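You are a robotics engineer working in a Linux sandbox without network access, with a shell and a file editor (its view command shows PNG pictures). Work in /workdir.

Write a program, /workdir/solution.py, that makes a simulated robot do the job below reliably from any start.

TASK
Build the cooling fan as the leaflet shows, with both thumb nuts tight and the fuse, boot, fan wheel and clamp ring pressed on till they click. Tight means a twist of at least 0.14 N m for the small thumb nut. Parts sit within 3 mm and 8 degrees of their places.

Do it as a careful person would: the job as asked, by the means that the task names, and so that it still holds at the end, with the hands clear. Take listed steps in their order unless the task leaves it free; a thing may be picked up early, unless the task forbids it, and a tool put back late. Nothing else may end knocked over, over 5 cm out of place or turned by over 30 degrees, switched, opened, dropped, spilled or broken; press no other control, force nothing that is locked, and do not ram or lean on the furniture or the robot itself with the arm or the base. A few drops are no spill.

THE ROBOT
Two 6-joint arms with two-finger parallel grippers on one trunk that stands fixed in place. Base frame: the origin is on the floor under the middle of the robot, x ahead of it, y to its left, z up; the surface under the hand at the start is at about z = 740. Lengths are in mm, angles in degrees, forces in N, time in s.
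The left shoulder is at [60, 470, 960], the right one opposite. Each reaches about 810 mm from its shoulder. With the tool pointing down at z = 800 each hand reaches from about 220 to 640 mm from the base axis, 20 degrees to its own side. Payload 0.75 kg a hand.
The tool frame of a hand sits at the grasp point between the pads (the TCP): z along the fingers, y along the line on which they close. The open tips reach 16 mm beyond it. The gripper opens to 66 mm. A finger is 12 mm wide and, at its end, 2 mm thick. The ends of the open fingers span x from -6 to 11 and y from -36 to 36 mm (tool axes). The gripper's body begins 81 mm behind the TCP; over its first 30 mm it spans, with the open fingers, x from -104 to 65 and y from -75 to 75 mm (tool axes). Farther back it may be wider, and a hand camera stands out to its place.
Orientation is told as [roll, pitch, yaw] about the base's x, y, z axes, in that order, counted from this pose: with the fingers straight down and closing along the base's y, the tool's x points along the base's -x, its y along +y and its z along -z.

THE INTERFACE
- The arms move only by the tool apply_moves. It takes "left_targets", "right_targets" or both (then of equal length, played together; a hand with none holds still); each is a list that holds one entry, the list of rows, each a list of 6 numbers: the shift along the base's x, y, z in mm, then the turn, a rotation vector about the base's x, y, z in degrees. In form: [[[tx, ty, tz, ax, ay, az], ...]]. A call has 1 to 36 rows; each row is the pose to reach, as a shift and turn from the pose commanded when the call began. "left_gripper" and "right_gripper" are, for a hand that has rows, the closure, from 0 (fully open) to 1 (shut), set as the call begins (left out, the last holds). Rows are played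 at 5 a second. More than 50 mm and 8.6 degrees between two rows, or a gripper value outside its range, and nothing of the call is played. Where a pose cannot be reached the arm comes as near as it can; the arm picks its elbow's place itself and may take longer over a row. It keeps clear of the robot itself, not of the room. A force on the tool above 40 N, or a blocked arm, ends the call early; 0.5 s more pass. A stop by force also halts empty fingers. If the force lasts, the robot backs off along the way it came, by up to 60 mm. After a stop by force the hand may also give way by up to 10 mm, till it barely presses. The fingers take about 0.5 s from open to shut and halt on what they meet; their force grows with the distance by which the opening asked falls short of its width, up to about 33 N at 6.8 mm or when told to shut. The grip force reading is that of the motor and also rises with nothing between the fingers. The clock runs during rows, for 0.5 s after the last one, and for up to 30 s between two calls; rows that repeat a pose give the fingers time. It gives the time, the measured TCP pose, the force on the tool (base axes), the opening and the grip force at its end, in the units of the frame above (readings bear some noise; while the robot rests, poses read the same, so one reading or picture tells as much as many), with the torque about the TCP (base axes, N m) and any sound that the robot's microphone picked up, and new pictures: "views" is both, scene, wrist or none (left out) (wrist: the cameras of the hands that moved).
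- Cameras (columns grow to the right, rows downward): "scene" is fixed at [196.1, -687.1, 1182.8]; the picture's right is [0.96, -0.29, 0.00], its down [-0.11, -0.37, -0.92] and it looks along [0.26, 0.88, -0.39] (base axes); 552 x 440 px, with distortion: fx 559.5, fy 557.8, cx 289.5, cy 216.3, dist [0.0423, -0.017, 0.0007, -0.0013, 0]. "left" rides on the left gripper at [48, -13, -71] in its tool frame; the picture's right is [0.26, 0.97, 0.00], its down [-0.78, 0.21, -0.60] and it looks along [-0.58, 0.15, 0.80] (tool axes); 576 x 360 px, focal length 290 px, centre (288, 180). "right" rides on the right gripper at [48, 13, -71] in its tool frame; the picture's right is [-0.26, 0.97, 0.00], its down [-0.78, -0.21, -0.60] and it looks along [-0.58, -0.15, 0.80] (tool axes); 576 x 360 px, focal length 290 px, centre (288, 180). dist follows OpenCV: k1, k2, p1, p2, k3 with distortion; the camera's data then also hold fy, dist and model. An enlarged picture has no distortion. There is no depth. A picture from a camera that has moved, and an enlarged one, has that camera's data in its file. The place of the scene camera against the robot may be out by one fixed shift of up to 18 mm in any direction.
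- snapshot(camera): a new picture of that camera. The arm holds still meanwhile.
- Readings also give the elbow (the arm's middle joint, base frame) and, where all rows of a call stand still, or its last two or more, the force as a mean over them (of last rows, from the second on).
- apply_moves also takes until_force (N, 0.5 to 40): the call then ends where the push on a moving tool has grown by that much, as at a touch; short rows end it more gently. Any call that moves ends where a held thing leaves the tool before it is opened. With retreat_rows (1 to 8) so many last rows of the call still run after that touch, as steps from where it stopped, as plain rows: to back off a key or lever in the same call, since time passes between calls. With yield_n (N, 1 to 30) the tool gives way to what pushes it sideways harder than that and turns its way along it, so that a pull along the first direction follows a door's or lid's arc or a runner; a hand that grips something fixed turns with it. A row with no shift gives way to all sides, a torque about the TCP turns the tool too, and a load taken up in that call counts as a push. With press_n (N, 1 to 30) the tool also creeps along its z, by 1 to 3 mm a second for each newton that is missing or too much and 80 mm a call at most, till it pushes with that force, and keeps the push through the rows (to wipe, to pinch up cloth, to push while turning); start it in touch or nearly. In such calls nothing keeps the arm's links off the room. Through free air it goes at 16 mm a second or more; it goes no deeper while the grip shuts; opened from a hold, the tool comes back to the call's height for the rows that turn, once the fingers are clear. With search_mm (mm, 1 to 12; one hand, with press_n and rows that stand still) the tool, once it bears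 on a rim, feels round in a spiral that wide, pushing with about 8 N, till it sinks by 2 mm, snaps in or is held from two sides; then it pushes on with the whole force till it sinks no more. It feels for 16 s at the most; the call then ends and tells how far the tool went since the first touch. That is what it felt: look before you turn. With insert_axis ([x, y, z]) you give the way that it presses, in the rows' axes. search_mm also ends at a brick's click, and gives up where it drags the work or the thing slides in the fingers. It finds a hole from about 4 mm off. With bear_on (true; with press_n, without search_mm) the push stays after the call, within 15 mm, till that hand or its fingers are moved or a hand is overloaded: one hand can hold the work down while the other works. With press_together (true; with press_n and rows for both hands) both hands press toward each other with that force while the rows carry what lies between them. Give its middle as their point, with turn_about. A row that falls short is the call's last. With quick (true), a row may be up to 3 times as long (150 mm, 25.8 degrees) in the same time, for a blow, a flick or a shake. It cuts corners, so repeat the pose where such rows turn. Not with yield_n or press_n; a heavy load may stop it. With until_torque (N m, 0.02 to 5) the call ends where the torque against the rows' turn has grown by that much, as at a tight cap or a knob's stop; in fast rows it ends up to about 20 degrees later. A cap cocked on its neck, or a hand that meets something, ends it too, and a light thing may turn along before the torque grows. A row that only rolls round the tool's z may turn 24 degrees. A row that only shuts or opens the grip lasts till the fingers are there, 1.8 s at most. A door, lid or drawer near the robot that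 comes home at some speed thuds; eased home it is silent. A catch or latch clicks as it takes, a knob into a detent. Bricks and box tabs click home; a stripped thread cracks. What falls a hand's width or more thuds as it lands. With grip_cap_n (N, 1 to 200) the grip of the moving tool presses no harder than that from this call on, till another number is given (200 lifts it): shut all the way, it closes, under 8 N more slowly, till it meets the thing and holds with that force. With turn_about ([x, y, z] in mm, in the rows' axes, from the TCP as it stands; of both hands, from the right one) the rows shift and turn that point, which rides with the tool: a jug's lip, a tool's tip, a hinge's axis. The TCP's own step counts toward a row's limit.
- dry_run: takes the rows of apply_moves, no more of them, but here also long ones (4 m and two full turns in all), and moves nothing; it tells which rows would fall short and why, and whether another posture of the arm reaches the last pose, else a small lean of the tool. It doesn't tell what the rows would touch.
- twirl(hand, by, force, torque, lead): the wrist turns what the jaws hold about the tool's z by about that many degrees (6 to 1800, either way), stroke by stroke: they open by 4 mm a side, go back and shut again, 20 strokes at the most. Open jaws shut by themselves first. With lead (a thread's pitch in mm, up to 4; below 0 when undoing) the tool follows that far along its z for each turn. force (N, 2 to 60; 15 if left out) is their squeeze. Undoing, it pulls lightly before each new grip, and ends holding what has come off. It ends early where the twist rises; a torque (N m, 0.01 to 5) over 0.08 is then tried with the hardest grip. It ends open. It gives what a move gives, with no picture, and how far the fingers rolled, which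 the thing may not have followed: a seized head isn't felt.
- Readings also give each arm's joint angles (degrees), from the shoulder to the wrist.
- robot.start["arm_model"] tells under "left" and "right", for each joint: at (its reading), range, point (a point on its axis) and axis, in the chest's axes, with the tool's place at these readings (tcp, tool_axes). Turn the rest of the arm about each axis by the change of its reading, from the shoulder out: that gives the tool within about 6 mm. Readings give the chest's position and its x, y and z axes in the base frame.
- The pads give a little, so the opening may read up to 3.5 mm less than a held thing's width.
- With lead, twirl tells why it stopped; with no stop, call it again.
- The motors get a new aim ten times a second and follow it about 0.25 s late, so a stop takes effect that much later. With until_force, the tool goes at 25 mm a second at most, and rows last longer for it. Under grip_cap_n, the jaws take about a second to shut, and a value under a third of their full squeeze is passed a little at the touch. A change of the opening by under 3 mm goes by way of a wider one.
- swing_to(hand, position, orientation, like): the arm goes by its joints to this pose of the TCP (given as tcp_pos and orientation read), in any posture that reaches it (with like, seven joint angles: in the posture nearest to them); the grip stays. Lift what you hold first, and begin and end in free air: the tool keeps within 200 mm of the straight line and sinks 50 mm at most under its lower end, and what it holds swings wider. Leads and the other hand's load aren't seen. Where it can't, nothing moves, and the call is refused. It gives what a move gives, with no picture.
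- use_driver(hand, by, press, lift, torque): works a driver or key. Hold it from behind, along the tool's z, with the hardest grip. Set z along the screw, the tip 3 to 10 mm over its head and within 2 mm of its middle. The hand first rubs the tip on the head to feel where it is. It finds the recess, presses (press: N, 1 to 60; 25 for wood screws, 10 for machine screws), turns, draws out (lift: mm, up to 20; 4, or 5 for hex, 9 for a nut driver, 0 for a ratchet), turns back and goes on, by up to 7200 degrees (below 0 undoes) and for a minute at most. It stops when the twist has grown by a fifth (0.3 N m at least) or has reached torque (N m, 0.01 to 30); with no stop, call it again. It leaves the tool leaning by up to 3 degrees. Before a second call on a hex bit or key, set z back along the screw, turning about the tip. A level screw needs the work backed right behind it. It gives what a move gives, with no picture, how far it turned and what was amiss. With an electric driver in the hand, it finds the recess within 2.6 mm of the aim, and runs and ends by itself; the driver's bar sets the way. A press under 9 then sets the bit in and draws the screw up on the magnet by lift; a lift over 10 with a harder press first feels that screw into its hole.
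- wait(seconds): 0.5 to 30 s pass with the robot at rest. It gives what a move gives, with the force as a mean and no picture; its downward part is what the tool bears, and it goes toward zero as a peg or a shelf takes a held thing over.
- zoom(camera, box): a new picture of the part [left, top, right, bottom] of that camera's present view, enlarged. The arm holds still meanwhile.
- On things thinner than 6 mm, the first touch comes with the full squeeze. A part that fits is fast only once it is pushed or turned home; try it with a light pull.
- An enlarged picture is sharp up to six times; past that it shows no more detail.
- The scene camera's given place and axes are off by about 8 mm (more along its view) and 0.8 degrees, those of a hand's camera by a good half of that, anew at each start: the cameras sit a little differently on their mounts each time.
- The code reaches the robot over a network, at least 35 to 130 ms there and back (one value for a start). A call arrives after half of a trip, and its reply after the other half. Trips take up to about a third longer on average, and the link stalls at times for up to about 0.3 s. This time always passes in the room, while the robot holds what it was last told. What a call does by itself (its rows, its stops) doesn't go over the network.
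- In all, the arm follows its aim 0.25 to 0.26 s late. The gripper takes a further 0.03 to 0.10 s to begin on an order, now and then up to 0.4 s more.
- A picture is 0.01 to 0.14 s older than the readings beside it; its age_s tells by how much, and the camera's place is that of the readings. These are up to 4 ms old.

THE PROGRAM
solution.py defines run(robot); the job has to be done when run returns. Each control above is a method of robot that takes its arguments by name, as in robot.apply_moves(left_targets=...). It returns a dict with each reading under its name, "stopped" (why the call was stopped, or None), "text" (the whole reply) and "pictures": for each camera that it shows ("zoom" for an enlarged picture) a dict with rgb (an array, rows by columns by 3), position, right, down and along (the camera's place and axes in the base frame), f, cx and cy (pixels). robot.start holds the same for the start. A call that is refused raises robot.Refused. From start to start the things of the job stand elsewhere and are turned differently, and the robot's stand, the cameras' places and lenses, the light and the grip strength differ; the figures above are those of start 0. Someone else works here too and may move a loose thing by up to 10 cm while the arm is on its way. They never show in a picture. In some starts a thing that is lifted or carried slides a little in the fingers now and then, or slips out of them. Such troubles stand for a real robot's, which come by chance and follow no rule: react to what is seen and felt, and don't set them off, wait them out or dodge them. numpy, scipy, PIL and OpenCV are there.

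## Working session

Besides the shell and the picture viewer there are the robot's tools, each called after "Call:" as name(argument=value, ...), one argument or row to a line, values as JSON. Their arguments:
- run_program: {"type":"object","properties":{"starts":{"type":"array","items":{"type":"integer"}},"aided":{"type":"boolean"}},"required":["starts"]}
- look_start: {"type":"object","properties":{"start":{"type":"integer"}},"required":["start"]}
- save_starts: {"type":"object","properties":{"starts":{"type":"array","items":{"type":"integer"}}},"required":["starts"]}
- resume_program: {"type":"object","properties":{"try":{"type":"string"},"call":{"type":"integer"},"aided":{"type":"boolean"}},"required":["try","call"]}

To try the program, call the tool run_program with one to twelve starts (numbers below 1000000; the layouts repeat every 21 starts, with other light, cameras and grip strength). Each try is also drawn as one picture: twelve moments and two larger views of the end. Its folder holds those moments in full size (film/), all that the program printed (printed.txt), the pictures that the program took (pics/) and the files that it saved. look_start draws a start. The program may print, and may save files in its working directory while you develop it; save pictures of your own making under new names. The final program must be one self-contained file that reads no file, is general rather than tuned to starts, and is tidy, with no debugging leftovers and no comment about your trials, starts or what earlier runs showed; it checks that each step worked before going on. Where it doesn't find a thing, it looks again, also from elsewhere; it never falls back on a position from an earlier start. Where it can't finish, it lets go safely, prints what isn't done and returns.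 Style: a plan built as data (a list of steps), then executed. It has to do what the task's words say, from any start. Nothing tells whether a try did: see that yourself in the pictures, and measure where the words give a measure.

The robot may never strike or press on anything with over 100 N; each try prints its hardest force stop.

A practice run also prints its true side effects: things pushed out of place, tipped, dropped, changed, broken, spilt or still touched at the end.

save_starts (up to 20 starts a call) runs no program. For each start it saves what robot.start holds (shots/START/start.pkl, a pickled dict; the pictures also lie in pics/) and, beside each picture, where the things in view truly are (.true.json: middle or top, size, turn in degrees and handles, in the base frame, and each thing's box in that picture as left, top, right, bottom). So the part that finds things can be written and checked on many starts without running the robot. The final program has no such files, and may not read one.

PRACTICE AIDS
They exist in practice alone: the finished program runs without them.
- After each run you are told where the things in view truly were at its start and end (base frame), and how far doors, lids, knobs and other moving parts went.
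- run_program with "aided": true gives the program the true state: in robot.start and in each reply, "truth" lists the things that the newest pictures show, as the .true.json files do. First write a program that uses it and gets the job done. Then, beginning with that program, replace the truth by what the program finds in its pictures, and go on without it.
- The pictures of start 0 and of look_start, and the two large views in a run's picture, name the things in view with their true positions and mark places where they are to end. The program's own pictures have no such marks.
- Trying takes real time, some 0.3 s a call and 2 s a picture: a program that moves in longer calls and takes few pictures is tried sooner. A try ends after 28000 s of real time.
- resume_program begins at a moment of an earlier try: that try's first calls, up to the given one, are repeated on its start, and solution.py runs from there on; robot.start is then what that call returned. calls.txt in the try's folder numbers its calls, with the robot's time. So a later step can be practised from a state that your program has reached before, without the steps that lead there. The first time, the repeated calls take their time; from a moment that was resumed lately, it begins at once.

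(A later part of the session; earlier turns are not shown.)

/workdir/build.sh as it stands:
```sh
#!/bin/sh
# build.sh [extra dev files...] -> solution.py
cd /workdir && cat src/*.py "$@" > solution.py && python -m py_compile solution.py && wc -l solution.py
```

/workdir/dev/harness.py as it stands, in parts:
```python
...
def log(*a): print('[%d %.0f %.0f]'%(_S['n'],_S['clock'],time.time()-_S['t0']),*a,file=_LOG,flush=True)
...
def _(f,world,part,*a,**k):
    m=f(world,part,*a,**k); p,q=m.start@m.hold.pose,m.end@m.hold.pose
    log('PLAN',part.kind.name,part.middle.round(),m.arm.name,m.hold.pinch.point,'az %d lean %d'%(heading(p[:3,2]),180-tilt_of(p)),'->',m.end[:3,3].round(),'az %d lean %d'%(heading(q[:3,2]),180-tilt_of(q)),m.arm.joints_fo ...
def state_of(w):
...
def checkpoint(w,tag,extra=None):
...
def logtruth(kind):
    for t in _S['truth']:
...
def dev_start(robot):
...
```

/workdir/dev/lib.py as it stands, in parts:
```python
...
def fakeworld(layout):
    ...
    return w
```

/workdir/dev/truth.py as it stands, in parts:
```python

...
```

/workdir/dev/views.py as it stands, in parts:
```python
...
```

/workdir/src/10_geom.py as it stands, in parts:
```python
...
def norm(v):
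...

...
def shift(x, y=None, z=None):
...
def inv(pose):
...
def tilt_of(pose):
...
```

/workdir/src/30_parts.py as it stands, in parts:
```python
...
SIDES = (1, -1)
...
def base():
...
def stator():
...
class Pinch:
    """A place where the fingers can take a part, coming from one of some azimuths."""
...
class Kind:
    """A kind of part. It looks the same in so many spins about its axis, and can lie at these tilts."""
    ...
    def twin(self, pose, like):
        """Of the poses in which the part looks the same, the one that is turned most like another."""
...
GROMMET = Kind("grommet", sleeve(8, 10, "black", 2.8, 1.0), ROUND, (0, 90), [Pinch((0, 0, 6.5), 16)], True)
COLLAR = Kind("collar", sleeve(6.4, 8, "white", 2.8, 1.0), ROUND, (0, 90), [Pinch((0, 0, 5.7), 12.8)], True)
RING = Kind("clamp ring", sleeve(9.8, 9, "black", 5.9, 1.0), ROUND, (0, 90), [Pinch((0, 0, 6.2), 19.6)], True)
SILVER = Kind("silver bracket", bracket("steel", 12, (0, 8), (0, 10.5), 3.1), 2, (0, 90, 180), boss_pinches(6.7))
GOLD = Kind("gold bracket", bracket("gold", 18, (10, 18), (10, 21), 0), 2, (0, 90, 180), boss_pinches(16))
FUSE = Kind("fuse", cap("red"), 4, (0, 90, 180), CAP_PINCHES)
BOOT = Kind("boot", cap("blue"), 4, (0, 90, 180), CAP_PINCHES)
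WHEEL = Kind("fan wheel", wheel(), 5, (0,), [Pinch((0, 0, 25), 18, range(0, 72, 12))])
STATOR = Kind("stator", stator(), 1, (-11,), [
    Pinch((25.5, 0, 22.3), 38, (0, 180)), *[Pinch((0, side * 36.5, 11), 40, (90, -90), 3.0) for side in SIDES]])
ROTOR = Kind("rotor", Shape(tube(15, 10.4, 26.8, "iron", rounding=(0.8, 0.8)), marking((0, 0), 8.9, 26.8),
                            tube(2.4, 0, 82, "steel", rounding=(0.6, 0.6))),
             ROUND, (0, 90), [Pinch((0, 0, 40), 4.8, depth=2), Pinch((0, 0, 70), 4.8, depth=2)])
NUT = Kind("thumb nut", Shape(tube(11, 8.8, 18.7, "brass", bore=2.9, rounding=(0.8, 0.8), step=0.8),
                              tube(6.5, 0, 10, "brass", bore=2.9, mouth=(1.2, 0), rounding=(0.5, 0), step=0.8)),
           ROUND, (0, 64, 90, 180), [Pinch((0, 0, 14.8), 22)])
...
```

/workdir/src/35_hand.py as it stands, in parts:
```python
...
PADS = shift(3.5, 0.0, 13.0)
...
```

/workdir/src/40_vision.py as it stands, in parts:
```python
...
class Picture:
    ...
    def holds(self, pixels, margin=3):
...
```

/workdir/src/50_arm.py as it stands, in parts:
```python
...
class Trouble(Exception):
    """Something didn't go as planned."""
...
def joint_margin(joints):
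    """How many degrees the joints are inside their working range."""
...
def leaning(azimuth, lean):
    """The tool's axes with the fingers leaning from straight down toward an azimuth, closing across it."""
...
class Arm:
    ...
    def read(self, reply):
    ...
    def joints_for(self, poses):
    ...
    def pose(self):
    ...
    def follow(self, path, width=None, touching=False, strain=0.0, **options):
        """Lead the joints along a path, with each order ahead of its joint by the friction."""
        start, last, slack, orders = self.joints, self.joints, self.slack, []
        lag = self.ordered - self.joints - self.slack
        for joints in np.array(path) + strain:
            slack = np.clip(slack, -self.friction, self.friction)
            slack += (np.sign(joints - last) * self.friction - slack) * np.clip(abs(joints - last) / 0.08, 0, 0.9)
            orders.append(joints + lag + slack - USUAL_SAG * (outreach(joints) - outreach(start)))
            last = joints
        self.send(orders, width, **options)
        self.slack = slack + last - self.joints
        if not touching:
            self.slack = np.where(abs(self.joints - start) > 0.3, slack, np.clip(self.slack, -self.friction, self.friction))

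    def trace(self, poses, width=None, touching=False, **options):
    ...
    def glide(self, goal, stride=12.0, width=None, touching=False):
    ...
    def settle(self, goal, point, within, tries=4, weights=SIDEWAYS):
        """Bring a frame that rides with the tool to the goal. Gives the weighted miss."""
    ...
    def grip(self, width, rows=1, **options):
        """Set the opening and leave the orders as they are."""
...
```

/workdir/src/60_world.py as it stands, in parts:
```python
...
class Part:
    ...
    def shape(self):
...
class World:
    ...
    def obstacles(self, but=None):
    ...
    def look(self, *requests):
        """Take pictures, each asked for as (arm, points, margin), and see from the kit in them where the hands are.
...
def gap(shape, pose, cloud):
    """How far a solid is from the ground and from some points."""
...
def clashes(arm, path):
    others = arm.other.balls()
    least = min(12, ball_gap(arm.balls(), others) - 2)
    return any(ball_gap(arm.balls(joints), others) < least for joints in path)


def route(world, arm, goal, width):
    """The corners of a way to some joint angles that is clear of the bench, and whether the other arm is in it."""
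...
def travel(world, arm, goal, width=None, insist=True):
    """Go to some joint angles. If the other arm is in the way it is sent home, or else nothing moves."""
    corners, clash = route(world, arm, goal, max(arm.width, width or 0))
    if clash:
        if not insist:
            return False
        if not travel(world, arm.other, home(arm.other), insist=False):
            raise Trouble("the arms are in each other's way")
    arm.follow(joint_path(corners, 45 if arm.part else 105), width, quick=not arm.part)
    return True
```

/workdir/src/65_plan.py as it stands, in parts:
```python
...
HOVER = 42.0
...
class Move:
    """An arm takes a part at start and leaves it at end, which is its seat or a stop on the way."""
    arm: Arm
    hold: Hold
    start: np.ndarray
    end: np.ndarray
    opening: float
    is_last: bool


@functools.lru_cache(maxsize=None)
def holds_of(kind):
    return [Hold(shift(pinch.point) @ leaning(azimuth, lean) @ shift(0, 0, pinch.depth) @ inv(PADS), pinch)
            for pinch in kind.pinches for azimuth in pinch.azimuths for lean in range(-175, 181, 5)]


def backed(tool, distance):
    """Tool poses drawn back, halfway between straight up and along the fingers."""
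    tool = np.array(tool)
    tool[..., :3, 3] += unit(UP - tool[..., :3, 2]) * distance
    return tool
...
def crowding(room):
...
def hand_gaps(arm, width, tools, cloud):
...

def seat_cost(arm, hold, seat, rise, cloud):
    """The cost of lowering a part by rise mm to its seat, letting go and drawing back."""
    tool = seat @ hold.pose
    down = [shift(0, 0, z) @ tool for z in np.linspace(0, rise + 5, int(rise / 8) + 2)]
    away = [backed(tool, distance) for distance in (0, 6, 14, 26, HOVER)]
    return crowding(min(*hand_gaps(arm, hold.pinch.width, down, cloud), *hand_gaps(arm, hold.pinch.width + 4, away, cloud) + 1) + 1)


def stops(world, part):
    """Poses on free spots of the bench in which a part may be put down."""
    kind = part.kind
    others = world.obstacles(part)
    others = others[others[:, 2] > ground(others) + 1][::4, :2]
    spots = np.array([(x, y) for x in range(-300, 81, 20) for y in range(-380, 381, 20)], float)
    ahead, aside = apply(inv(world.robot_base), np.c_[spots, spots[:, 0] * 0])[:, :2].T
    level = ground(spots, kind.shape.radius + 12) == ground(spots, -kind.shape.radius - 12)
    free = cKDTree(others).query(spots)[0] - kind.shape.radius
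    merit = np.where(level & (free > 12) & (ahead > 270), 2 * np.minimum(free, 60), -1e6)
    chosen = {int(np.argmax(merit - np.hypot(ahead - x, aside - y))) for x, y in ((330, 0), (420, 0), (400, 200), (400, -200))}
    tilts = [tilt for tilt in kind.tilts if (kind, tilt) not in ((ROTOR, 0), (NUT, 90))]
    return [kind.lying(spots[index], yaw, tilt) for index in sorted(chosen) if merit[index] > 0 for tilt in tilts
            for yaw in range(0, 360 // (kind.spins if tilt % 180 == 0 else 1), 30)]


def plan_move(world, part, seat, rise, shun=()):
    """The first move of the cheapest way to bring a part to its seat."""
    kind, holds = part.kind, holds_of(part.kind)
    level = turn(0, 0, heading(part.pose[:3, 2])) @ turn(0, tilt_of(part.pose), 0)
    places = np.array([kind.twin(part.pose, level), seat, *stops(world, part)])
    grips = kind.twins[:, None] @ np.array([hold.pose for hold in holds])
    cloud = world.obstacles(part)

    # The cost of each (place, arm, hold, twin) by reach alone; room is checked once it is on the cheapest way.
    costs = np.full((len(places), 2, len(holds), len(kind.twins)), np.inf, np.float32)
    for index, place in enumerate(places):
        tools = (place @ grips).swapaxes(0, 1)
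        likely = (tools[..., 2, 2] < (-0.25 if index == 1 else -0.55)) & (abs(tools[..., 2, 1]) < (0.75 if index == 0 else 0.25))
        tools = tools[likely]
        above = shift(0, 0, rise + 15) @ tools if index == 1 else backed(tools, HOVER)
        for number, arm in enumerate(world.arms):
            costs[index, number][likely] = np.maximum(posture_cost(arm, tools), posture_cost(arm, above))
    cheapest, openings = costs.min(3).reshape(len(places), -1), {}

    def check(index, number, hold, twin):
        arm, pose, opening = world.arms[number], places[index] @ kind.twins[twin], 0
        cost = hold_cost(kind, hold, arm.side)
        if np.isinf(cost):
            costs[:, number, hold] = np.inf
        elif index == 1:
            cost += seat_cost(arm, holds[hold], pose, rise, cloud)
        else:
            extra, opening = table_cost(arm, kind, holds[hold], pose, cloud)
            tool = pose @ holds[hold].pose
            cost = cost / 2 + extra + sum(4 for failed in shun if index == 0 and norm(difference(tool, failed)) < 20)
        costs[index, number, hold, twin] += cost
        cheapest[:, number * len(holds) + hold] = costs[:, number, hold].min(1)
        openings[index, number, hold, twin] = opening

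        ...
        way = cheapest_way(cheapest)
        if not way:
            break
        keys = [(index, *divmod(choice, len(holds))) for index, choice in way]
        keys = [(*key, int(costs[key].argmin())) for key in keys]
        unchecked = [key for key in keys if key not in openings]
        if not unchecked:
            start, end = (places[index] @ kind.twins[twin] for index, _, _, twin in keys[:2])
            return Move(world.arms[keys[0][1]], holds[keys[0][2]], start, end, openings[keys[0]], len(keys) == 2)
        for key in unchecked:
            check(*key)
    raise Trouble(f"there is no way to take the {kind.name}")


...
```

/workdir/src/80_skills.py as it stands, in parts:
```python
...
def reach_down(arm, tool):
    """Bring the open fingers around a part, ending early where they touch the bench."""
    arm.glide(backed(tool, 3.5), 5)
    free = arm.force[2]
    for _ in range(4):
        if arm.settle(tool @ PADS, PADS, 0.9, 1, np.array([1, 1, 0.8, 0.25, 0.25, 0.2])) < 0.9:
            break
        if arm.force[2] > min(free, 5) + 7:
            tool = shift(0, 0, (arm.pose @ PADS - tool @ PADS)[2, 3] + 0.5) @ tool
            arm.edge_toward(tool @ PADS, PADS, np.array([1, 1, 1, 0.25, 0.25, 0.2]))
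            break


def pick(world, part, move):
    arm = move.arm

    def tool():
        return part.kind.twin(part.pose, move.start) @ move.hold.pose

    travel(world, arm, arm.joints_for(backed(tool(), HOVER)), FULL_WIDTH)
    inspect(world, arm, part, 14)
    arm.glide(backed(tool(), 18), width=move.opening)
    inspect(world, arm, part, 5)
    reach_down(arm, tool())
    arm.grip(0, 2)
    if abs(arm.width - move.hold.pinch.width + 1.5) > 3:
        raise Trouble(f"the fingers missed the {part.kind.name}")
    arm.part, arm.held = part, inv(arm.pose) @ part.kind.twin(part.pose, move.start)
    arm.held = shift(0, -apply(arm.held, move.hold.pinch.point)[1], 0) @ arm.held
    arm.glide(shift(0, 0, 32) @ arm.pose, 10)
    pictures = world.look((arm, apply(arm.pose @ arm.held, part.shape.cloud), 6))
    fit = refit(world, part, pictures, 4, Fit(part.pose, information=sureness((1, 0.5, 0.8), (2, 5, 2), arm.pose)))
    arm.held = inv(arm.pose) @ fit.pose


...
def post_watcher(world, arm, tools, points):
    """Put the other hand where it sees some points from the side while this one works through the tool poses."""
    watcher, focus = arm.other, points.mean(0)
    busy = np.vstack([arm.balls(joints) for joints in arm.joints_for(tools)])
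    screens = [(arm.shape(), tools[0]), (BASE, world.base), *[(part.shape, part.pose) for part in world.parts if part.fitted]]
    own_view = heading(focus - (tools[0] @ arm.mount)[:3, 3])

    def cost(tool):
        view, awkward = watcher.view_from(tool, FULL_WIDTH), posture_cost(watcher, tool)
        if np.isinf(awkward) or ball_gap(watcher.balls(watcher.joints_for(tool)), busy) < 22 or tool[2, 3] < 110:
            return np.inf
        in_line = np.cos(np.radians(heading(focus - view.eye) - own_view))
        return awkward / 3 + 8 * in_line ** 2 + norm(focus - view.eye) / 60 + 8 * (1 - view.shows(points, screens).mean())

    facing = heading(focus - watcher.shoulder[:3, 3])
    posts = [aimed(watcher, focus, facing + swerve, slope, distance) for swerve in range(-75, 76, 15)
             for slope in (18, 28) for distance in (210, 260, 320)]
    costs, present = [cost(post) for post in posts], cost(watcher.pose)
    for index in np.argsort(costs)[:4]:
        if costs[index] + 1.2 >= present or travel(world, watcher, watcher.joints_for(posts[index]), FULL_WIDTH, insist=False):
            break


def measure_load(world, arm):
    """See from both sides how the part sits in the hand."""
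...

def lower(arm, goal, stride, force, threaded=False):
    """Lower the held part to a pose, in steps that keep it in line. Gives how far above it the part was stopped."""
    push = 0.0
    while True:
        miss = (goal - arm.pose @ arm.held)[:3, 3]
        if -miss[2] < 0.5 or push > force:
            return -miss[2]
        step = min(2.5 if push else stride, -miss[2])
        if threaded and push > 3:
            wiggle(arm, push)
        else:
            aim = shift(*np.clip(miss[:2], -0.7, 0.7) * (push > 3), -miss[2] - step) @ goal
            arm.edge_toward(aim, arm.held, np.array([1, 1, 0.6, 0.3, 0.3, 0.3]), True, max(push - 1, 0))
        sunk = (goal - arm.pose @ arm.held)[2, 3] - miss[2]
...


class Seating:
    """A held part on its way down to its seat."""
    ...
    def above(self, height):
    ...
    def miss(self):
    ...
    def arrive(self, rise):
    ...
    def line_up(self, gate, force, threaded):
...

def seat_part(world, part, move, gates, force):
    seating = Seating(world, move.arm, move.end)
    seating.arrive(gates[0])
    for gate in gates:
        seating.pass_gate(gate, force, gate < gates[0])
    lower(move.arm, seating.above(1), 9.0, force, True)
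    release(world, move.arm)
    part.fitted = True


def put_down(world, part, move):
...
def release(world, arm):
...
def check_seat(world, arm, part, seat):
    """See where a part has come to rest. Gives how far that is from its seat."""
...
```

```bash
cd /workdir
python - <<'EOF'
def sub(p,*pairs):
    s=open(p).read()
    for a,b in pairs:
        assert s.count(a)==1,(p,a,s.count(a)); s=s.replace(a,b)
    open(p,'w').write(s)
open('dev/ed.py','w').write('''def sub(p,*pairs):
    p='/workdir/'+p; s=open(p).read()
    for a,b in pairs:
        assert s.count(a)==1,(p,a,s.count(a)); s=s.replace(a,b)
    open(p,'w').write(s)
def between(p,a,b,new):
    p='/workdir/'+p; s=open(p).read(); i=s.index(a); j=s.index(b,i+1) if b else len(s)
    open(p,'w').write(s[:i]+new+s[j:])
''')
exec(open('dev/ed.py').read())
sub('src/30_parts.py',('''STATOR = Kind("stator", stator(), 1, (-11,), [
    Pinch((25.5, 0, 22.3), 38, (0, 180)), *[Pinch((0, side * 36.5, 11), 40, (90, -90), 3.0) for side in SIDES]])''','''STATOR = Kind("stator", stator(), 1, (-11,), [Pinch((26, 0, 21.3), 38, (0, 180))])'''))
sub('src/50_arm.py',('''            slack = np.clip(slack, -self.friction, self.friction)
            slack += (np.sign(joints - last) * self.friction - slack) * np.clip(abs(joints - last) / 0.08, 0, 0.9)
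''','''            slack, way = np.clip(slack, -1.35 * self.friction, 1.35 * self.friction), np.sign(joints - last)
            slack += way * np.maximum(self.friction - way * slack, 0) * np.clip(abs(joints - last) / 0.08, 0, 0.9)
'''),('''            self.slack = np.where(abs(self.joints - start) > 0.3, slack, np.clip(self.slack, -self.friction, self.friction))''',
'''            self.slack = np.clip(np.where(abs(self.joints - start) > 0.3, slack, self.slack), -self.friction, self.friction)'''))
sub('src/60_world.py',('''    corners, clash = route(world, arm, goal, max(arm.width, width or 0))
''','''    if joint_margin(goal) < -3:
        raise Trouble(f"the {arm.name} arm can't reach that far")
    corners, clash = route(world, arm, goal, max(arm.width, width or 0))
'''),("least = min(12, ball_gap","least = min(25, ball_gap"))
between('src/65_plan.py','def seat_cost(','def stops(','''def seat_cost(arm, hold, seat, step, cloud):
    """The cost of lowering a part, letting go and drawing back, and how far above its seat to let go."""
    width, options = hold.pinch.width, [(np.inf, 0)]
    heights = np.arange(0, step.gates[0] + 9, 4.0)
    rooms = np.minimum.accumulate([min(gap(arm.shape(width), shift(0, 0, z) @ seat @ hold.pose, cloud)) for z in heights[::-1]])
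    for z, room in zip(heights, rooms[::-1]):
        if z <= step.slides and z / 4 + crowding(room + 1) < min(options)[0]:
            away = [backed(shift(0, 0, z) @ seat @ hold.pose, distance) for distance in (0, 6, 14, 26, HOVER)]
            options.append((z / 4 + crowding(min(room, *hand_gaps(arm, width + 4, away, cloud) + 1) + 1), z))
    return min(options)


''')
sub('src/65_plan.py',("def plan_move(world, part, seat, rise, shun=()):","def plan_move(world, part, step, shun=()):"),
("kind.twin(part.pose, level), seat, *stops","kind.twin(part.pose, level), world.base @ step.seat, *stops"),
("shift(0, 0, rise + 15) @ tools","shift(0, 0, step.gates[0] + 15) @ tools"),
('''            cost += seat_cost(arm, holds[hold], pose, rise, cloud)
''','''            extra, opening = seat_cost(arm, holds[hold], pose, step, cloud)
            cost += extra
'''),("openings[keys[0]], len(keys) == 2)","openings[keys[0]], len(keys) == 2, openings[keys[1]])"),
('''    is_last: bool
''','''    is_last: bool
    let_go: float


@dataclass
class Step:
    """A part goes down past some heights at which it may catch, pushed with up to force; it may slide the last mm by itself."""
    kind: Kind
    seat: np.ndarray
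    gates: tuple
    force: float
    slides: float = 0.0
'''))
sub('src/80_skills.py',('''    arm.grip(0, 2)
    if abs(arm.width - move.hold.pinch.width + 1.5) > 3:
        raise Trouble(f"the fingers missed the {part.kind.name}")
''','''    arm.grip(0, grip_cap_n=6)
    arm.grip(0, grip_cap_n=200)
    if not -2.5 < arm.width - move.hold.pinch.width < 0.4:
        arm.grip(move.opening)
        arm.glide(backed(arm.pose, HOVER))
        raise Trouble(f"the fingers missed the {part.kind.name}")
'''),("busy) < 22 or","busy) < 45 or"),("for distance in (210, 260, 320)]","for distance in (230, 280, 340, 400)]"),
('''def lower(arm, goal, stride, force, threaded=False):''','''def lower(arm, goal, stride, force, threaded=False, astray=np.inf):'''),
("        if -miss[2] < 0.5 or push > force:","        if -miss[2] < 0.5 or push > force or (push > 3 and norm(miss[:2]) > astray):"),
('''        for _ in range(4):
            self.line_up(gate, force, threaded)
            if lower(self.arm, self.above(max(gate - 6, 0)), 2.5, force, threaded) < 2:
                return
''','''        for _ in range(6):
            self.line_up(gate, force, threaded)
            lower(self.arm, self.above(gate - 4), 2.5, force, threaded, np.inf if threaded else 1.2)
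            if self.miss[2] < gate - 2.5 and lower(self.arm, self.above(max(gate - 7, 0)), 2.5, force, True) < 2:
                return
'''),
('''def seat_part(world, part, move, gates, force):
    seating = Seating(world, move.arm, move.end)
''','''def seat_part(world, part, move, step):
    seating, gates, force = Seating(world, move.arm, move.end), step.gates, step.force
'''),("seating.above(1), 9.0","seating.above(move.let_go + 1), 9.0"))
sub('dev/harness.py',("m.arm.joints_for(q).round())","m.arm.joints_for(q).round(),m.let_go)"))
EOF
cat > dev/steps.py <<'EOF'

STEPS=[Step(k,shift(at),*r) for k,at,*r in [(GROMMET,(-12,32,18),(67,),14,8),(GROMMET,(-12,-32,18),(67,),14,8),(SILVER,(-12,0,28),(57,42),8,24),(STATOR,(-12,0,40),(45,30),6.5,20),(ROTOR,(-12,0,29.5),(17,),6.5,4),(COLLAR,(-12,0,56.4),(55,),8,30),(GOLD,(-12,0,56),(46,29,14),8,4),(NUT,(-12,32,74),(11,),4),(NUT,(-12,-32,74),(11,),4),(FUSE,(26,11,64),(7,),8),(BOOT,(26,-11,64),(7,),8),(WHEEL,(-12,0,95),(18,),8),(RING,(-12,0,125),(11,),8)]]
EOF
cat > dev/x1.py <<'EOF'

def run(robot):
    w,first,extra=dev_start(robot)
    try:
      for i in range(first,8):
        st=STEPS[i]; k=st.kind; p=[p for p in w.parts if p.kind is k and not p.fitted][0]
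        while True:
            m=plan_move(w,p,st); pick(w,p,m); logtruth(k)
            if m.is_last: break
            put_down(w,p,m); logtruth(k); checkpoint(w,i)
        if k is NUT:
            s=Seating(w,m.arm,m.end); s.arrive(11); s.line_up(11,4,False); lower(m.arm,s.above(0),2.5,6.5); measure_load(w,m.arm); logtruth(k); checkpoint(w,i); return
        seat_part(w,p,m,st)
        log('SEATED',check_seat(w,m.arm,p,w.base@st.seat)); logtruth(k)
        checkpoint(w,i+1)
    except Exception: log(traceback.format_exc()); print(traceback.format_exc()[-100:]); checkpoint(w,i)
EOF
cat > dev/plans.py <<'EOF'
import sys,time
from lib import *
exec(open('/workdir/dev/steps.py').read())
for L in map(int,sys.argv[1:]):
    w=fakeworld(L); out=[]
    for st in STEPS:
        p=[p for p in w.parts if p.kind is st.kind and not p.fitted][0]; t=time.time(); s=st.kind.name[:4]+':'
        try:
            for _ in range(4):
                m=plan_move(w,p,st); p.pose=m.end; s+='%s%d>%d'%(m.arm.name[0].upper(),180.5-tilt_of(m.start@m.hold.pose),180.5-tilt_of(m.end@m.hold.pose))
                if m.is_last: s+='v%d'%m.let_go if m.let_go else ''; break
        except Trouble: s+='NOWAY'
        p.pose=st.seat; p.fitted=True; out.append(s+('(%ds)'%(time.time()-t) if time.time()-t>4 else ''))
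    print(L,*out,flush=True)
EOF
./build.sh dev/truth.py dev/harness.py dev/steps.py dev/x1.py; cd dev; (timeout 550 python plans.py 0 7 2 8 9 > /tmp/p1 2>&1 &  timeout 550 python plans.py 1 3 11 14 18 > /tmp/p2 2>&1; wait); cat /tmp/p1 /tmp/p2
```

```text
1790 solution.py
0 grom:L0>0 grom:L15>15 silv:L5>5 stat:L0>15 roto:L15>15 coll:L5>5 gold:L10>10 thum:L30>30 thum:R40>40 fuse:R5>5L15>15 boot:NOWAY fan :R50>50 clam:L10>10
7 grom:L25>25 grom:L40>40 silv:L35>35 stat:L4>11L56>45v16 roto:L30>30 coll:L30>30v4 gold:R40>40 thum:R45>45 thum:R30>30 fuse:R5>5L35>35 boot:R35>35 fan :R35>35 clam:L35>35
2 grom:L45>45 grom:L15>15R30>30 silv:R45>45 stat:NOWAY roto:L50>50 coll:R35>35v4 gold:R45>45 thum:R45>45 thum:R30>30 fuse:NOWAY boot:R40>40 fan :R35>35 clam:R21>75
8 grom:L15>15 grom:L40>40 silv:L30>30 stat:L24>35v12 roto:L20>20 coll:R25>25v4 gold:L30>30 thum:L15>15 thum:R20>20 fuse:R45>45 boot:R40>40 fan :R30>30 clam:R25>25
9 grom:L35>35 grom:L45>45 silv:L45>45 stat:L16>6R46>35v12 roto:R40>40 coll:L40>40v4 gold:NOWAY thum:R35>35 thum:R20>20 fuse:R5>5L40>40 boot:R30>30 fan :R30>30 clam:R35>35
1 grom:L35>35 grom:R31>10R45>45(6s) silv:L45>45 stat:L22>9R46>35v12 roto:R45>45 coll:L40>40v4 gold:R40>40 thum:R35>35 thum:R20>20 fuse:R0>0L40>40 boot:NOWAY fan :R25>25 clam:R25>25
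3 grom:L5>5 grom:L30>0L45>45(7s) silv:L15>15 stat:L10>15 roto:L25>65 coll:L30>30v4 gold:L15>15 thum:L5>5 thum:L15>15 fuse:R30>30L15>15 boot:L30>30 fan :L45>45 clam:R15>15L10>10
11 grom:L25>25 grom:L30>30 silv:L30>30 stat:L31>35v12 roto:R25>25 coll:L25>25v4 gold:R35>35 thum:NOWAY thum:R35>35 fuse:L35>35 boot:R30>30 fan :R25>25 clam:L25>25
14 grom:L25>25 grom:L40>40 silv:L35>35 stat:L26>14L56>45v16 roto:L30>30 coll:L30>30v4 gold:L40>40 thum:R19>50 thum:R30>30 fuse:R5>5L35>35 boot:R35>55R35>35 fan :R35>35 clam:L35>35
18 grom:L20>20 grom:L30>30 silv:L30>30 stat:L24>35v12 roto:L45>45 coll:L25>25v4 gold:L35>35 thum:L20>20 thum:R25>25L30>30 fuse:L35>35 boot:NOWAY fan :R50>50L25>25 clam:L25>25
```

Call:
run_program(
  starts=[0,7],
  aided=true,
)

```text
start 0: the program ran to its end; ended at 445 s after 433 calls; force stops 0; side effects: none; picture: runs/023_start0/film.png
truly, at the start (base frame, mm): rubber grommet middle [341.0, 375.0, 745.0], turned -12.0 degrees; rubber grommet middle [273.0, 372.0, 745.0], turned -56.0 degrees; silver bearing bracket middle [404.0, 267.0, 758.0], turned -134.0 degrees; motor stator middle [570.0, 418.0, 765.0], turned -119.0 degrees; motor rotor middle [619.0, 202.0, 793.0], turned 175.0 degrees; nylon collar middle [487.0, 434.0, 744.0], turned 128.0 degrees; gold bearing bracket middle [406.0, 97.0, 762.0], turned 75.0 degrees; small thumb nut middle [326.0, -149.0, 749.0], turned -47.0 degrees; small thumb nut middle [587.0, -55.0, 761.0], turned -121.0 degrees; red thermal fuse middle [404.0, -228.0, 748.0], turned -15.0 degrees; blue terminal boot middle [613.0, 32.0, 760.0], turned 100.0 degrees; fan wheel middle [511.0, -193.0, 761.0], turned -176.0 degrees; clamp ring middle [300.0, -5.0, 744.0], turned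 11.0 degrees; fan bracket middle [512.0, 110.0, 794.0], turned -90.0 degrees; fan job board middle [505.0, 110.0, 752.0], turned -90.0 degrees; fan leaflet middle [753.0, 138.0, 873.0], turned -90.0 degrees
truly, at the end (base frame, mm): rubber grommet middle [500.0, 78.0, 775.0], turned 42.0 degrees; silver bearing bracket middle [500.0, 110.0, 786.0], turned 90.0 degrees; motor stator middle [517.0, 110.0, 803.0], turned -90.0 degrees; motor rotor middle [500.0, 110.0, 823.0], turned 178.0 degrees; gold bearing bracket middle [499.0, 111.0, 818.0], turned 90.0 degrees; small thumb nut middle [312.0, -204.0, 749.0], turned -44.0 degrees; small thumb nut middle [587.0, -55.0, 761.0], turned -121.0 degrees; red thermal fuse middle [404.0, -228.0, 748.0], turned -15.0 degrees; blue terminal boot middle [613.0, 32.0, 760.0], turned 100.0 degrees; fan wheel middle [511.0, -193.0, 761.0], turned -176.0 degrees; fan job board middle [505.0, 110.0, 752.0], turned -90.0 degrees; fan bracket middle [512.0, 110.0, 794.0], turned -90.0 degrees
le(f"the {part.kind.name} isn't where it was")
<run_path>.Trouble: the thumb nut isn't where it was

start 7: the program ran to its end; ended at 510 s after 511 calls; force stops 0; side effects: fan nut is still touched; picture: runs/023_start7/film.png
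truly, at the start (base frame, mm): rubber grommet middle [442.0, 192.0, 757.0], turned 92.0 degrees; rubber grommet middle [485.0, 141.0, 757.0], turned 31.0 degrees; silver bearing bracket middle [605.0, 312.0, 754.0], turned 108.0 degrees; motor stator middle [399.0, 78.0, 762.0], turned 74.0 degrees; motor rotor middle [606.0, 220.0, 793.0], turned 97.0 degrees; nylon collar middle [333.0, -55.0, 744.0], turned -137.0 degrees; gold bearing bracket middle [436.0, -190.0, 762.0], turned 88.0 degrees; small thumb nut middle [507.0, -265.0, 761.0], turned 131.0 degrees; small thumb nut middle [477.0, -135.0, 761.0], turned -178.0 degrees; red thermal fuse middle [434.0, -267.0, 760.0], turned -176.0 degrees; blue terminal boot middle [579.0, -90.0, 760.0], turned -24.0 degrees; fan wheel middle [645.0, -252.0, 772.0], turned -126.0 degrees; clamp ring middle [320.0, 14.0, 744.0], turned 105.0 degrees; fan bracket middle [562.0, 10.0, 794.0], turned -90.0 degrees; fan job board middle [555.0, 10.0, 752.0], turned -90.0 degrees
truly, at the end (base frame, mm): rubber grommet middle [550.0, 42.0, 775.0], turned 46.0 degrees; rubber grommet middle [550.0, -22.0, 775.0], turned 74.0 degrees; silver bearing bracket middle [550.0, 10.0, 786.0], turned 91.0 degrees; motor stator middle [567.0, 10.0, 803.0], turned -90.0 degrees; motor rotor middle [550.0, 10.0, 823.0], turned 81.0 degrees; nylon collar middle [550.0, 10.0, 813.0], turned -77.0 degrees; gold bearing bracket middle [550.0, 10.0, 818.0], turned 90.0 degrees; small thumb nut middle [550.0, 42.0, 840.0], turned 95.0 degrees; small thumb nut middle [477.0, -135.0, 761.0], turned -178.0 degrees; red thermal fuse middle [434.0, -267.0, 760.0], turned -176.0 degrees; blue terminal boot middle [579.0, -90.0, 760.0],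 turned -24.0 degrees; fan wheel middle [645.0, -252.0, 772.0], turned -126.0 degrees; clamp ring middle [320.0, 14.0, 744.0], turned 105.0 degrees; fan bracket middle [562.0, 10.0, 794.0], turned -90.0 degrees; fan job board middle [555.0, 10.0, 752.0], turned -90.0 degrees; fan leaflet middle [816.0, 94.0, 873.0], turned -89.0 degrees
```

```bash
cd /workdir; for r in runs/023_*; do grep -E "PLAN|SEATED|CHECKP|BASE|TEXT|Trouble|Stopped|Error" $r/log.txt | cut -c1-150; done
```

```text
[31 39 21] CHECKPOINT 0 call 31
[31 39 21] PLAN grommet [-171.  265.   -7.] left (0, 0, 6.5) az -14 lean 0 -> [-12.  32.  18.] az -30 lean 0 [-37.  52.  58.  -0.  69.  -5.] 0.0
[82 88 59] SEATED [ 0.44 -0.1   0.38 -0.26 -1.43  0.61]
[83 89 59] CHECKPOINT 1 call 83
[83 89 59] PLAN grommet [-239.  262.   -7.] left (0, 0, 6.5) az 149 lean 15 -> [-12. -32.  18.] az -105 lean 15 [ -36.   55.   55.  -17.   64. -102.] 
[137 145 103] SEATED [-0.48  0.2   0.62  1.12  0.16  0.09]
[138 147 103] CHECKPOINT 2 call 138
[138 147 104] PLAN silver bracket [-108.  157.    6.] left (0, 0, 6.7) az 46 lean 5 -> [-12.   0.  28.] az -90 lean 5 [-38.  52.  56.  -4.  67.  55.] 
[190 198 150] SEATED [-0.32  0.44  0.25 -0.04 -1.55 -0.28]
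[191 200 150] CHECKPOINT 3 call 191
[191 200 151] PLAN stator [ 58. 308.  13.] left (26, 0, 21.3) az -33 lean 0 -> [-12.   0.  40.] az 0 lean 15 [-41.  48.  60.  10.  61. -43.] 0.0
[262 277 236] SEATED [-0.68  0.56  0.18 -0.43  0.07  0.03]
[263 279 237] CHECKPOINT 4 call 263
[263 279 237] PLAN rotor [107.  92.  41.] left (0, 0, 70) az -30 lean 15 -> [-12.   0.  30.] az -30 lean 15 [-40.  39.  71.   2.  55.  -9.] 0.0
[310 320 283] SEATED [-0.81  0.32  0.57  0.01  0.3  -0.17]
[311 322 283] CHECKPOINT 5 call 311
[311 322 284] PLAN collar [-25. 324.  -8.] left (0, 0, 5.7) az 0 lean 5 -> [-12.   0.  56.] az -45 lean 5 [-39.  49.  58.  -1.  68.   8.] 0.0
[361 372 348] SEATED [ 0.94 -0.58  0.4   0.88  0.74 -1.47]
[362 374 349] CHECKPOINT 6 call 362
[362 374 349] PLAN gold bracket [-106.  -13.   10.] left (0, 0, 16) az -105 lean 10 -> [-12.   0.  56.] az -90 lean 10 [-36.  47.  60. -10.  67.  59.]
[423 432 416] SEATED [-0.04  0.43  0.12  0.39 -1.79  0.34]
[424 434 416] CHECKPOINT 7 call 424
[424 434 417] PLAN thumb nut [-186. -259.   -3.] left (0, 0, 14.8) az -59 lean 35 -> [-12.  32.  74.] az -14 lean 35 [-42.  29.  97.  35.  26. -54.] 0
    raise Trouble(f"the {part.kind.name} isn't where it was")
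<run_path>.Trouble: the thumb nut isn't where it was
[433 445 423] CHECKPOINT 7 call 433
[31 37 20] CHECKPOINT 0 call 31
[31 37 20] PLAN grommet [-120.  182.    5.] left (0, 0, 6.5) az 0 lean 25 -> [-12.  32.  18.] az -45 lean 25 [-41.  56.  55.  -3.  43.   7.] 0.0
[78 80 54] SEATED [-0.46  0.38  0.16  1.02  0.65 -4.28]
[79 82 54] CHECKPOINT 1 call 79
[79 82 54] PLAN grommet [-77. 131.   5.] left (0, 0, 6.5) az -90 lean 35 -> [-12. -32.  18.] az -45 lean 35 [-46.  61.  49.   0.  34.   1.] 0.0
[105 111 76]   BASE MOVED [ 0.47 -0.73  0.  ] tilt [0. 0.] yaw -1.5
[133 132 98] SEATED [ 0.03 -0.03  0.38 -1.22 -1.83 -1.  ]
[134 134 99] CHECKPOINT 2 call 134
[134 134 100] PLAN silver bracket [ 43. 302.   2.] left (0, 0, 6.7) az -62 lean 35 -> [-12.  -0.  28.] az -81 lean 35 [ -36.   61.   48.  -31.   48. -
[198 193 155] SEATED [ 0.02  0.05 -0.67 -0.07  0.54  0.89]
[199 195 156] CHECKPOINT 3 call 199
[199 195 157] PLAN stator [-163.   68.   10.] left (26, 0, 21.3) az -16 lean 4 -> [-220.  166.   -8.] az 90 lean 11 [-49.  31. 103.   9.  54.  35.] 52
[231 234 187] CHECKPOINT 3 call 231
[231 234 187] PLAN stator [-219.  180.    7.] left (26, 0, 21.3) az 90 lean 50 -> [-12.  -0.  40.] az -1 lean 40 [-51.  65.  38.  37.  54. 116.] 20.0
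[256 263 208]   BASE MOVED [ 2.43 -2.01  0.  ] tilt [0. 0.] yaw 0.2
[302 302 267] SEATED [-0.49  0.4   0.28  0.25 -0.31  0.04]
[303 304 268] CHECKPOINT 4 call 303
[303 304 268] PLAN rotor [ 44. 210.  41.] left (0, 0, 70) az -30 lean 30 -> [-10.  -2.  30.] az -44 lean 30 [-43.  52.  50.  -1.  47.   3.] 0.0
[367 362 327] SEATED [-0.46  0.06  0.59 -0.05  0.27  4.1 ]
[368 364 328] CHECKPOINT 5 call 368
[368 364 329] PLAN collar [-229.  -65.   -8.] left (0, 0, 5.7) az -90 lean 30 -> [-10.  -2.  56.] az -29 lean 30 [-46.  55.  51.  12.  44. -21.] 4.0
[416 408 376] SEATED [-1.05  1.25  0.41 -2.55 -3.65  0.64]
[417 410 377] CHECKPOINT 6 call 417
[417 410 377] PLAN gold bracket [-126. -200.   10.] right (0, 0, 16) az 78 lean 40 -> [-10.  -2.  56.] az 80 lean 40 [ 38.  61.  42.  31.  52. 123.] 0
[466 461 436] SEATED [-0.23 -0.16  0.15  0.2   0.05  0.21]
[467 463 437] CHECKPOINT 7 call 467
[467 463 437] PLAN thumb nut [ -55. -275.    9.] right (0, 0, 14.8) az 104 lean 45 -> [-10.  30.  74.] az 75 lean 45 [ 40.  60.  44.  34.  44. 126.] 0
[511 510 500] CHECKPOINT 7 call 511
```

```bash
cd /workdir
grep -v bearings runs/023_start7/log.txt | tail -22 | cut -c1-150; grep -c "" runs/023_start7/log.txt; grep "grip 0" runs/023_start7/log.txt | head -4
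```

```text
[483 483 452]   travel left [ -8. -25. 118.   0.  70.   0.] True
[484 490 456]   travel right [ 41.  63.  29.  23.  57. 137.] True
[485 494 458]   travel left [-66.  28.  88.  41.  49. -84.] True
[490 495 462]  refit o065 thumb nut sc 0.67 sh 1.00 gr -7.0 [ -9.67  30.37 106.36] tilt [ 0.5 -3.1] yaw -104.3 moved [0.24 0.06 3.88 3.04 0.04 0.21]
[491 496 463]     edge [-9.6 29.8 99.3] [ 1.6 -0.6  0. ] p0 F [-7 -7  0] 20.9
[492 497 463]     edge [-9.8 29.2 96.7] [ 1.4 -0.5 -0. ] p0 F [-3 -2  1] 20.9
[493 498 464]     edge [-11.1  29.6  89.9] [ 1.2 -0.1  0.3] p0 F [-12 -10   0] 20.9
[496 499 465]  refit o066 thumb nut sc 0.75 sh 1.00 gr -6.6 [-11.49  29.01  90.18] tilt [-1.3  1. ] yaw -103.9 moved [ 0.17 -0.7   0.25 -2.08 -1.06  0
[497 500 467]     edge [-11.2  29.2  86. ] [-1.  -0.9 -0.3] p0 F [-11  -9   2] 20.9
[498 501 468]     edge [-10.2  29.8  84.6] [-0.9 -1.  -0.2] p0 F [-11 -11   1] 20.9
[499 502 470]     edge [-9.7 30.  81.3] [-1.  -0.5 -0.4] p0 F [-11  -9   0] 20.9
[500 503 473]     edge [-9.1 30.  79.8] [-0.5 -0.2 -1.1] p0 F [ 0 -2  5] 20.9
[501 504 476]     edge [-9.2 30.  80. ] [-0.5 -0.1 -0.9] p0 F [-3 -3  3] 20.9
[502 504 479]     edge [-9.  31.  78.7] [ 0.2 -0.  -1.1] p0 F [6 4 9] 20.9
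[503 505 482]     edge [-8.9 31.4 78.7] [ 0.3 -0.1 -1.1] p0 F [-2 -3  7] 20.7
[504 506 485]     edge [-9.1 31.4 78.8] [ 0.3 -0.1 -0.8] p0 F [-8 -7  7] 20.7
[505 507 487]     edge [-9.2 31.1 78.7] [ 0.3 -0.1 -0.9] p2 F [ 9  8 12] 20.7
[506 508 490]     edge [-9.1 31.2 78.8] [ 0.3 -0.1 -0.7] p5 F [-4 -3 14] 20.7
[510 509 496]  refit o067 thumb nut sc 0.77 sh 1.00 gr -7.2 [-9.42 31.26 79.37] tilt [ 1.1 -4.9] yaw -104.8 moved [-0.39  0.13  0.79  4.51  0.88  0.24
[510 509 496]   TRUTH small thumb nut [-12.  32.  88.] 95.0 0 [79. 98.]
[510 509 496]   TRUTH small thumb nut [ -85. -145.    9.] -178.0 0 [ 0. 19.]
[511 510 500] CHECKPOINT 7 call 511
497
[41 48 26]   grip 0.0 -> 15.4 6.3 moved [ 1.86  0.53  0.5   0.09 -0.1  -0.06]
[42 49 27]   grip 0.0 -> 15.0 23.8 moved [0.24 0.5  0.2  0.27 0.11 0.03]
[92 95 63]   grip 0.0 -> 15.6 6.2 moved [ 0.29  0.41 -0.01  0.1  -0.   -0.  ]
[93 96 63]   grip 0.0 -> 15.2 24.1 moved [ 0.3  -0.3   0.09 -0.01 -0.25 -0.23]
```

```bash
cd /workdir; cat > src/85_nuts.py <<'EOF'

# ---------------------------------------------------------------------------
# Running a nut down: the hand swings about the stud, stroke by stroke
# ---------------------------------------------------------------------------

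KNURL = NUT.pinches[0]
NUT_OPENING = KNURL.width + 7
STROKE_STEP = 7.5


def plan_strokes(world, part, seat):
    """The arm and the tool poses, in the seated nut's frame, of the best clockwise stroke."""
    cloud, options = world.obstacles(part), []
    cloud = cloud[cloud[:, 2] > 40]
    for arm, lean in itertools.product(world.arms, range(0, 66, 5)):
        arc = np.array([shift(KNURL.point) @ leaning(azimuth, lean) @ inv(PADS) for azimuth in np.arange(360, 0, -STROKE_STEP)])
        joints = arm.joints_for(seat @ arc)
        free = (joint_margin(joints) > 6) & (abs(joints - np.roll(joints, 1, 0)).max(1) < 2 * STROKE_STEP)
        free[free] = [min(gap(arm.shape(NUT_OPENING), seat @ tool, cloud)) > 2 for tool in arc[free]]
        for usable, run in itertools.groupby(np.tile(np.arange(len(arc)), 2), free.__getitem__):
            run = list(run)
            spare = max(len(run) - 25, 0)
            run = run[spare // 2:len(run) - (spare + 1) // 2]
            if usable and len(run) > 3:
                options.append((len(run) * (1 - lean / 160), arm, arc[run]))
    if not options:
        raise Trouble("there is no room to turn the nut")
    return max(options, key=lambda option: option[0])[1:]

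EOF
cat > dev/x4.py <<'EOF'

def run(robot):
    w,first,extra=dev_start(robot); a=[a for a in w.arms if a.part][0]; p=a.part; seat=w.base@STEPS[first].seat
    try:
        release(w,a); p.fitted=True
        log('SEATED',check_seat(w,a,p,seat)); logtruth(NUT)
        arm,arc=plan_strokes(w,p,seat); log(arm.name,len(arc),180-tilt_of(arc[0]),arm.joints_for(seat@arc[[0,-1]]))
        h=p.pose[2,3]-74
        travel(w,arm,arm.joints_for(backed(shift(0,0,h)@seat@arc[0],25)),NUT_OPENING); w.look((arm,p.cloud,15))
        arm.glide(shift(0,0,h)@seat@arc[0],8)
        def st(t): log(t,(arm.pose@PADS)[:3,3]-seat[:3,3]-(0,0,14.8),'F',arm.force,'T',arm.torque,'lag',arm.ordered-arm.joints,arm.width)
        for k in range(8):
            T=shift(0,0,h)@seat@arc
            arm.settle(T[0]@PADS,PADS,1.2,2,np.array([1,1,.7,.2,.2,.1])); st('at')
            arm.grip(0); st('grip')
            arm.trace(T[1:],touching=True); st('turn')
            arm.grip(NUT_OPENING); st('open')
            if k%2:
                log('SEATED',check_seat(w,arm,p,seat)); logtruth(NUT); h=p.pose[2,3]-74
            arm.trace(T[::-1][1:]); st('back')
        checkpoint(w,first,(w.arms.index(arm),arc,h))
    except Exception: log(traceback.format_exc()); print(traceback.format_exc()[-100:])
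EOF
./build.sh dev/truth.py dev/harness.py dev/steps.py dev/x4.py; cd dev; python - <<'EOF'
from lib import *
import time
exec(open('steps.py').read())
for L in (0,7,2,8,9,18):
    w=fakeworld(L)
    for st in STEPS[:9]:
        p=[p for p in w.parts if p.kind is st.kind and not p.fitted][0]; p.pose=st.seat; p.fitted=True
        if p.kind is NUT:
            t=time.time(); arm,arc=plan_strokes(w,p,st.seat); print(L,arm.name,(len(arc)-1)*7.5,round(180-tilt_of(arc[0])),*arm.joints_for(st.seat@arc[[0,-1]]).round(),round(time.time()-t,1))
EOF
```

```text
1825 solution.py
0 left 172.5 15 [-40.  38.  75.  12.  57. -46.] [-33.  59.  35. -10.  98. 139.] 0.3
0 left 90.0 10 [-42.  48.  54.   1.  67.  -5.] [-38.  59.  33. -10.  88.  89.] 0.2
7 left 97.5 30 [-49.  60.  36.  27.  68. -63.] [-34.  60.  36. -27.  68.  63.] 0.1
7 right 82.5 35 [ 35.  57.  44.  30.  58. -59.] [ 50.  58.  42. -31.  60.  61.] 0.1
2 left 22.5 40 [-44.  62.  36.  13.  44. -20.] [-39.  62.  36. -13.  44.  20.] 0.1
2 right 82.5 35 [ 29.  58.  41.  29.  58. -57.] [ 44.  62.  34. -30.  64.  61.] 0.1
8 left 120.0 25 [-51.  51.  51.  23.  66. -66.] [-36.  59.  36. -25.  80.  80.] 0.2
8 right 112.5 25 [ 38.  60.  34.  24.  76. -71.] [ 52.  56.  42. -23.  70.  65.] 0.2
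9 left 60.0 35 [-50.  59.  40.  24.  54. -45.] [-38.  59.  39. -25.  55.  46.] 0.1
9 right 105.0 30 [ 30.  58.  39.  29.  72. -74.] [ 47.  52.  51. -28.  61.  65.] 0.1
18 left 97.5 30 [-38.  49.  57.  26.  55. -57.] [-23.  59.  39. -29.  73.  74.] 0.1
18 left 22.5 50 [-27.  49.  66. -57.  37.  79.] [-23.  63.  39. -51.  64.  85.] 0.1
```

Call:
resume_program(
  try="023_start7",
  call=511,
  aided=true,
)

```text
start 7: the program ran to its end; ended at 613 s after 74 calls; force stops 0; side effects: none; picture: runs/024_start7/film.png
truly, at the start (base frame, mm): rubber grommet middle [442.0, 192.0, 757.0], turned 92.0 degrees; rubber grommet middle [485.0, 141.0, 757.0], turned 31.0 degrees; silver bearing bracket middle [605.0, 312.0, 754.0], turned 108.0 degrees; motor stator middle [399.0, 78.0, 762.0], turned 74.0 degrees; motor rotor middle [606.0, 220.0, 793.0], turned 97.0 degrees; nylon collar middle [333.0, -55.0, 744.0], turned -137.0 degrees; gold bearing bracket middle [436.0, -190.0, 762.0], turned 88.0 degrees; small thumb nut middle [507.0, -265.0, 761.0], turned 131.0 degrees; small thumb nut middle [477.0, -135.0, 761.0], turned -178.0 degrees; red thermal fuse middle [434.0, -267.0, 760.0], turned -176.0 degrees; blue terminal boot middle [579.0, -90.0, 760.0], turned -24.0 degrees; fan wheel middle [645.0, -252.0, 772.0], turned -126.0 degrees; clamp ring middle [320.0, 14.0, 744.0], turned 105.0 degrees; fan bracket middle [562.0, 10.0, 794.0], turned -90.0 degrees; fan job board middle [555.0, 10.0, 752.0], turned -90.0 degrees
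truly, at the end (base frame, mm): rubber grommet middle [550.0, 42.0, 775.0], turned 46.0 degrees; rubber grommet middle [550.0, -22.0, 775.0], turned 73.0 degrees; silver bearing bracket middle [550.0, 10.0, 786.0], turned 91.0 degrees; motor stator middle [567.0, 10.0, 803.0], turned -90.0 degrees; motor rotor middle [550.0, 10.0, 823.0], turned 81.0 degrees; nylon collar middle [550.0, 10.0, 813.0], turned -77.0 degrees; gold bearing bracket middle [550.0, 10.0, 818.0], turned 90.0 degrees; small thumb nut middle [550.0, 42.0, 838.0], turned 73.0 degrees; small thumb nut middle [477.0, -135.0, 761.0], turned -178.0 degrees; red thermal fuse middle [434.0, -267.0, 760.0], turned -176.0 degrees; blue terminal boot middle [579.0, -90.0, 760.0], turned -24.0 degrees; fan wheel middle [645.0, -252.0, 772.0], turned -126.0 degrees; clamp ring middle [320.0, 14.0, 744.0], turned 105.0 degrees; fan bracket middle [562.0, 10.0, 794.0], turned -90.0 degrees; fan job board middle [555.0, 10.0, 752.0], turned -90.0 degrees; fan leaflet middle [816.0, 94.0, 873.0], turned -89.0 degrees
```

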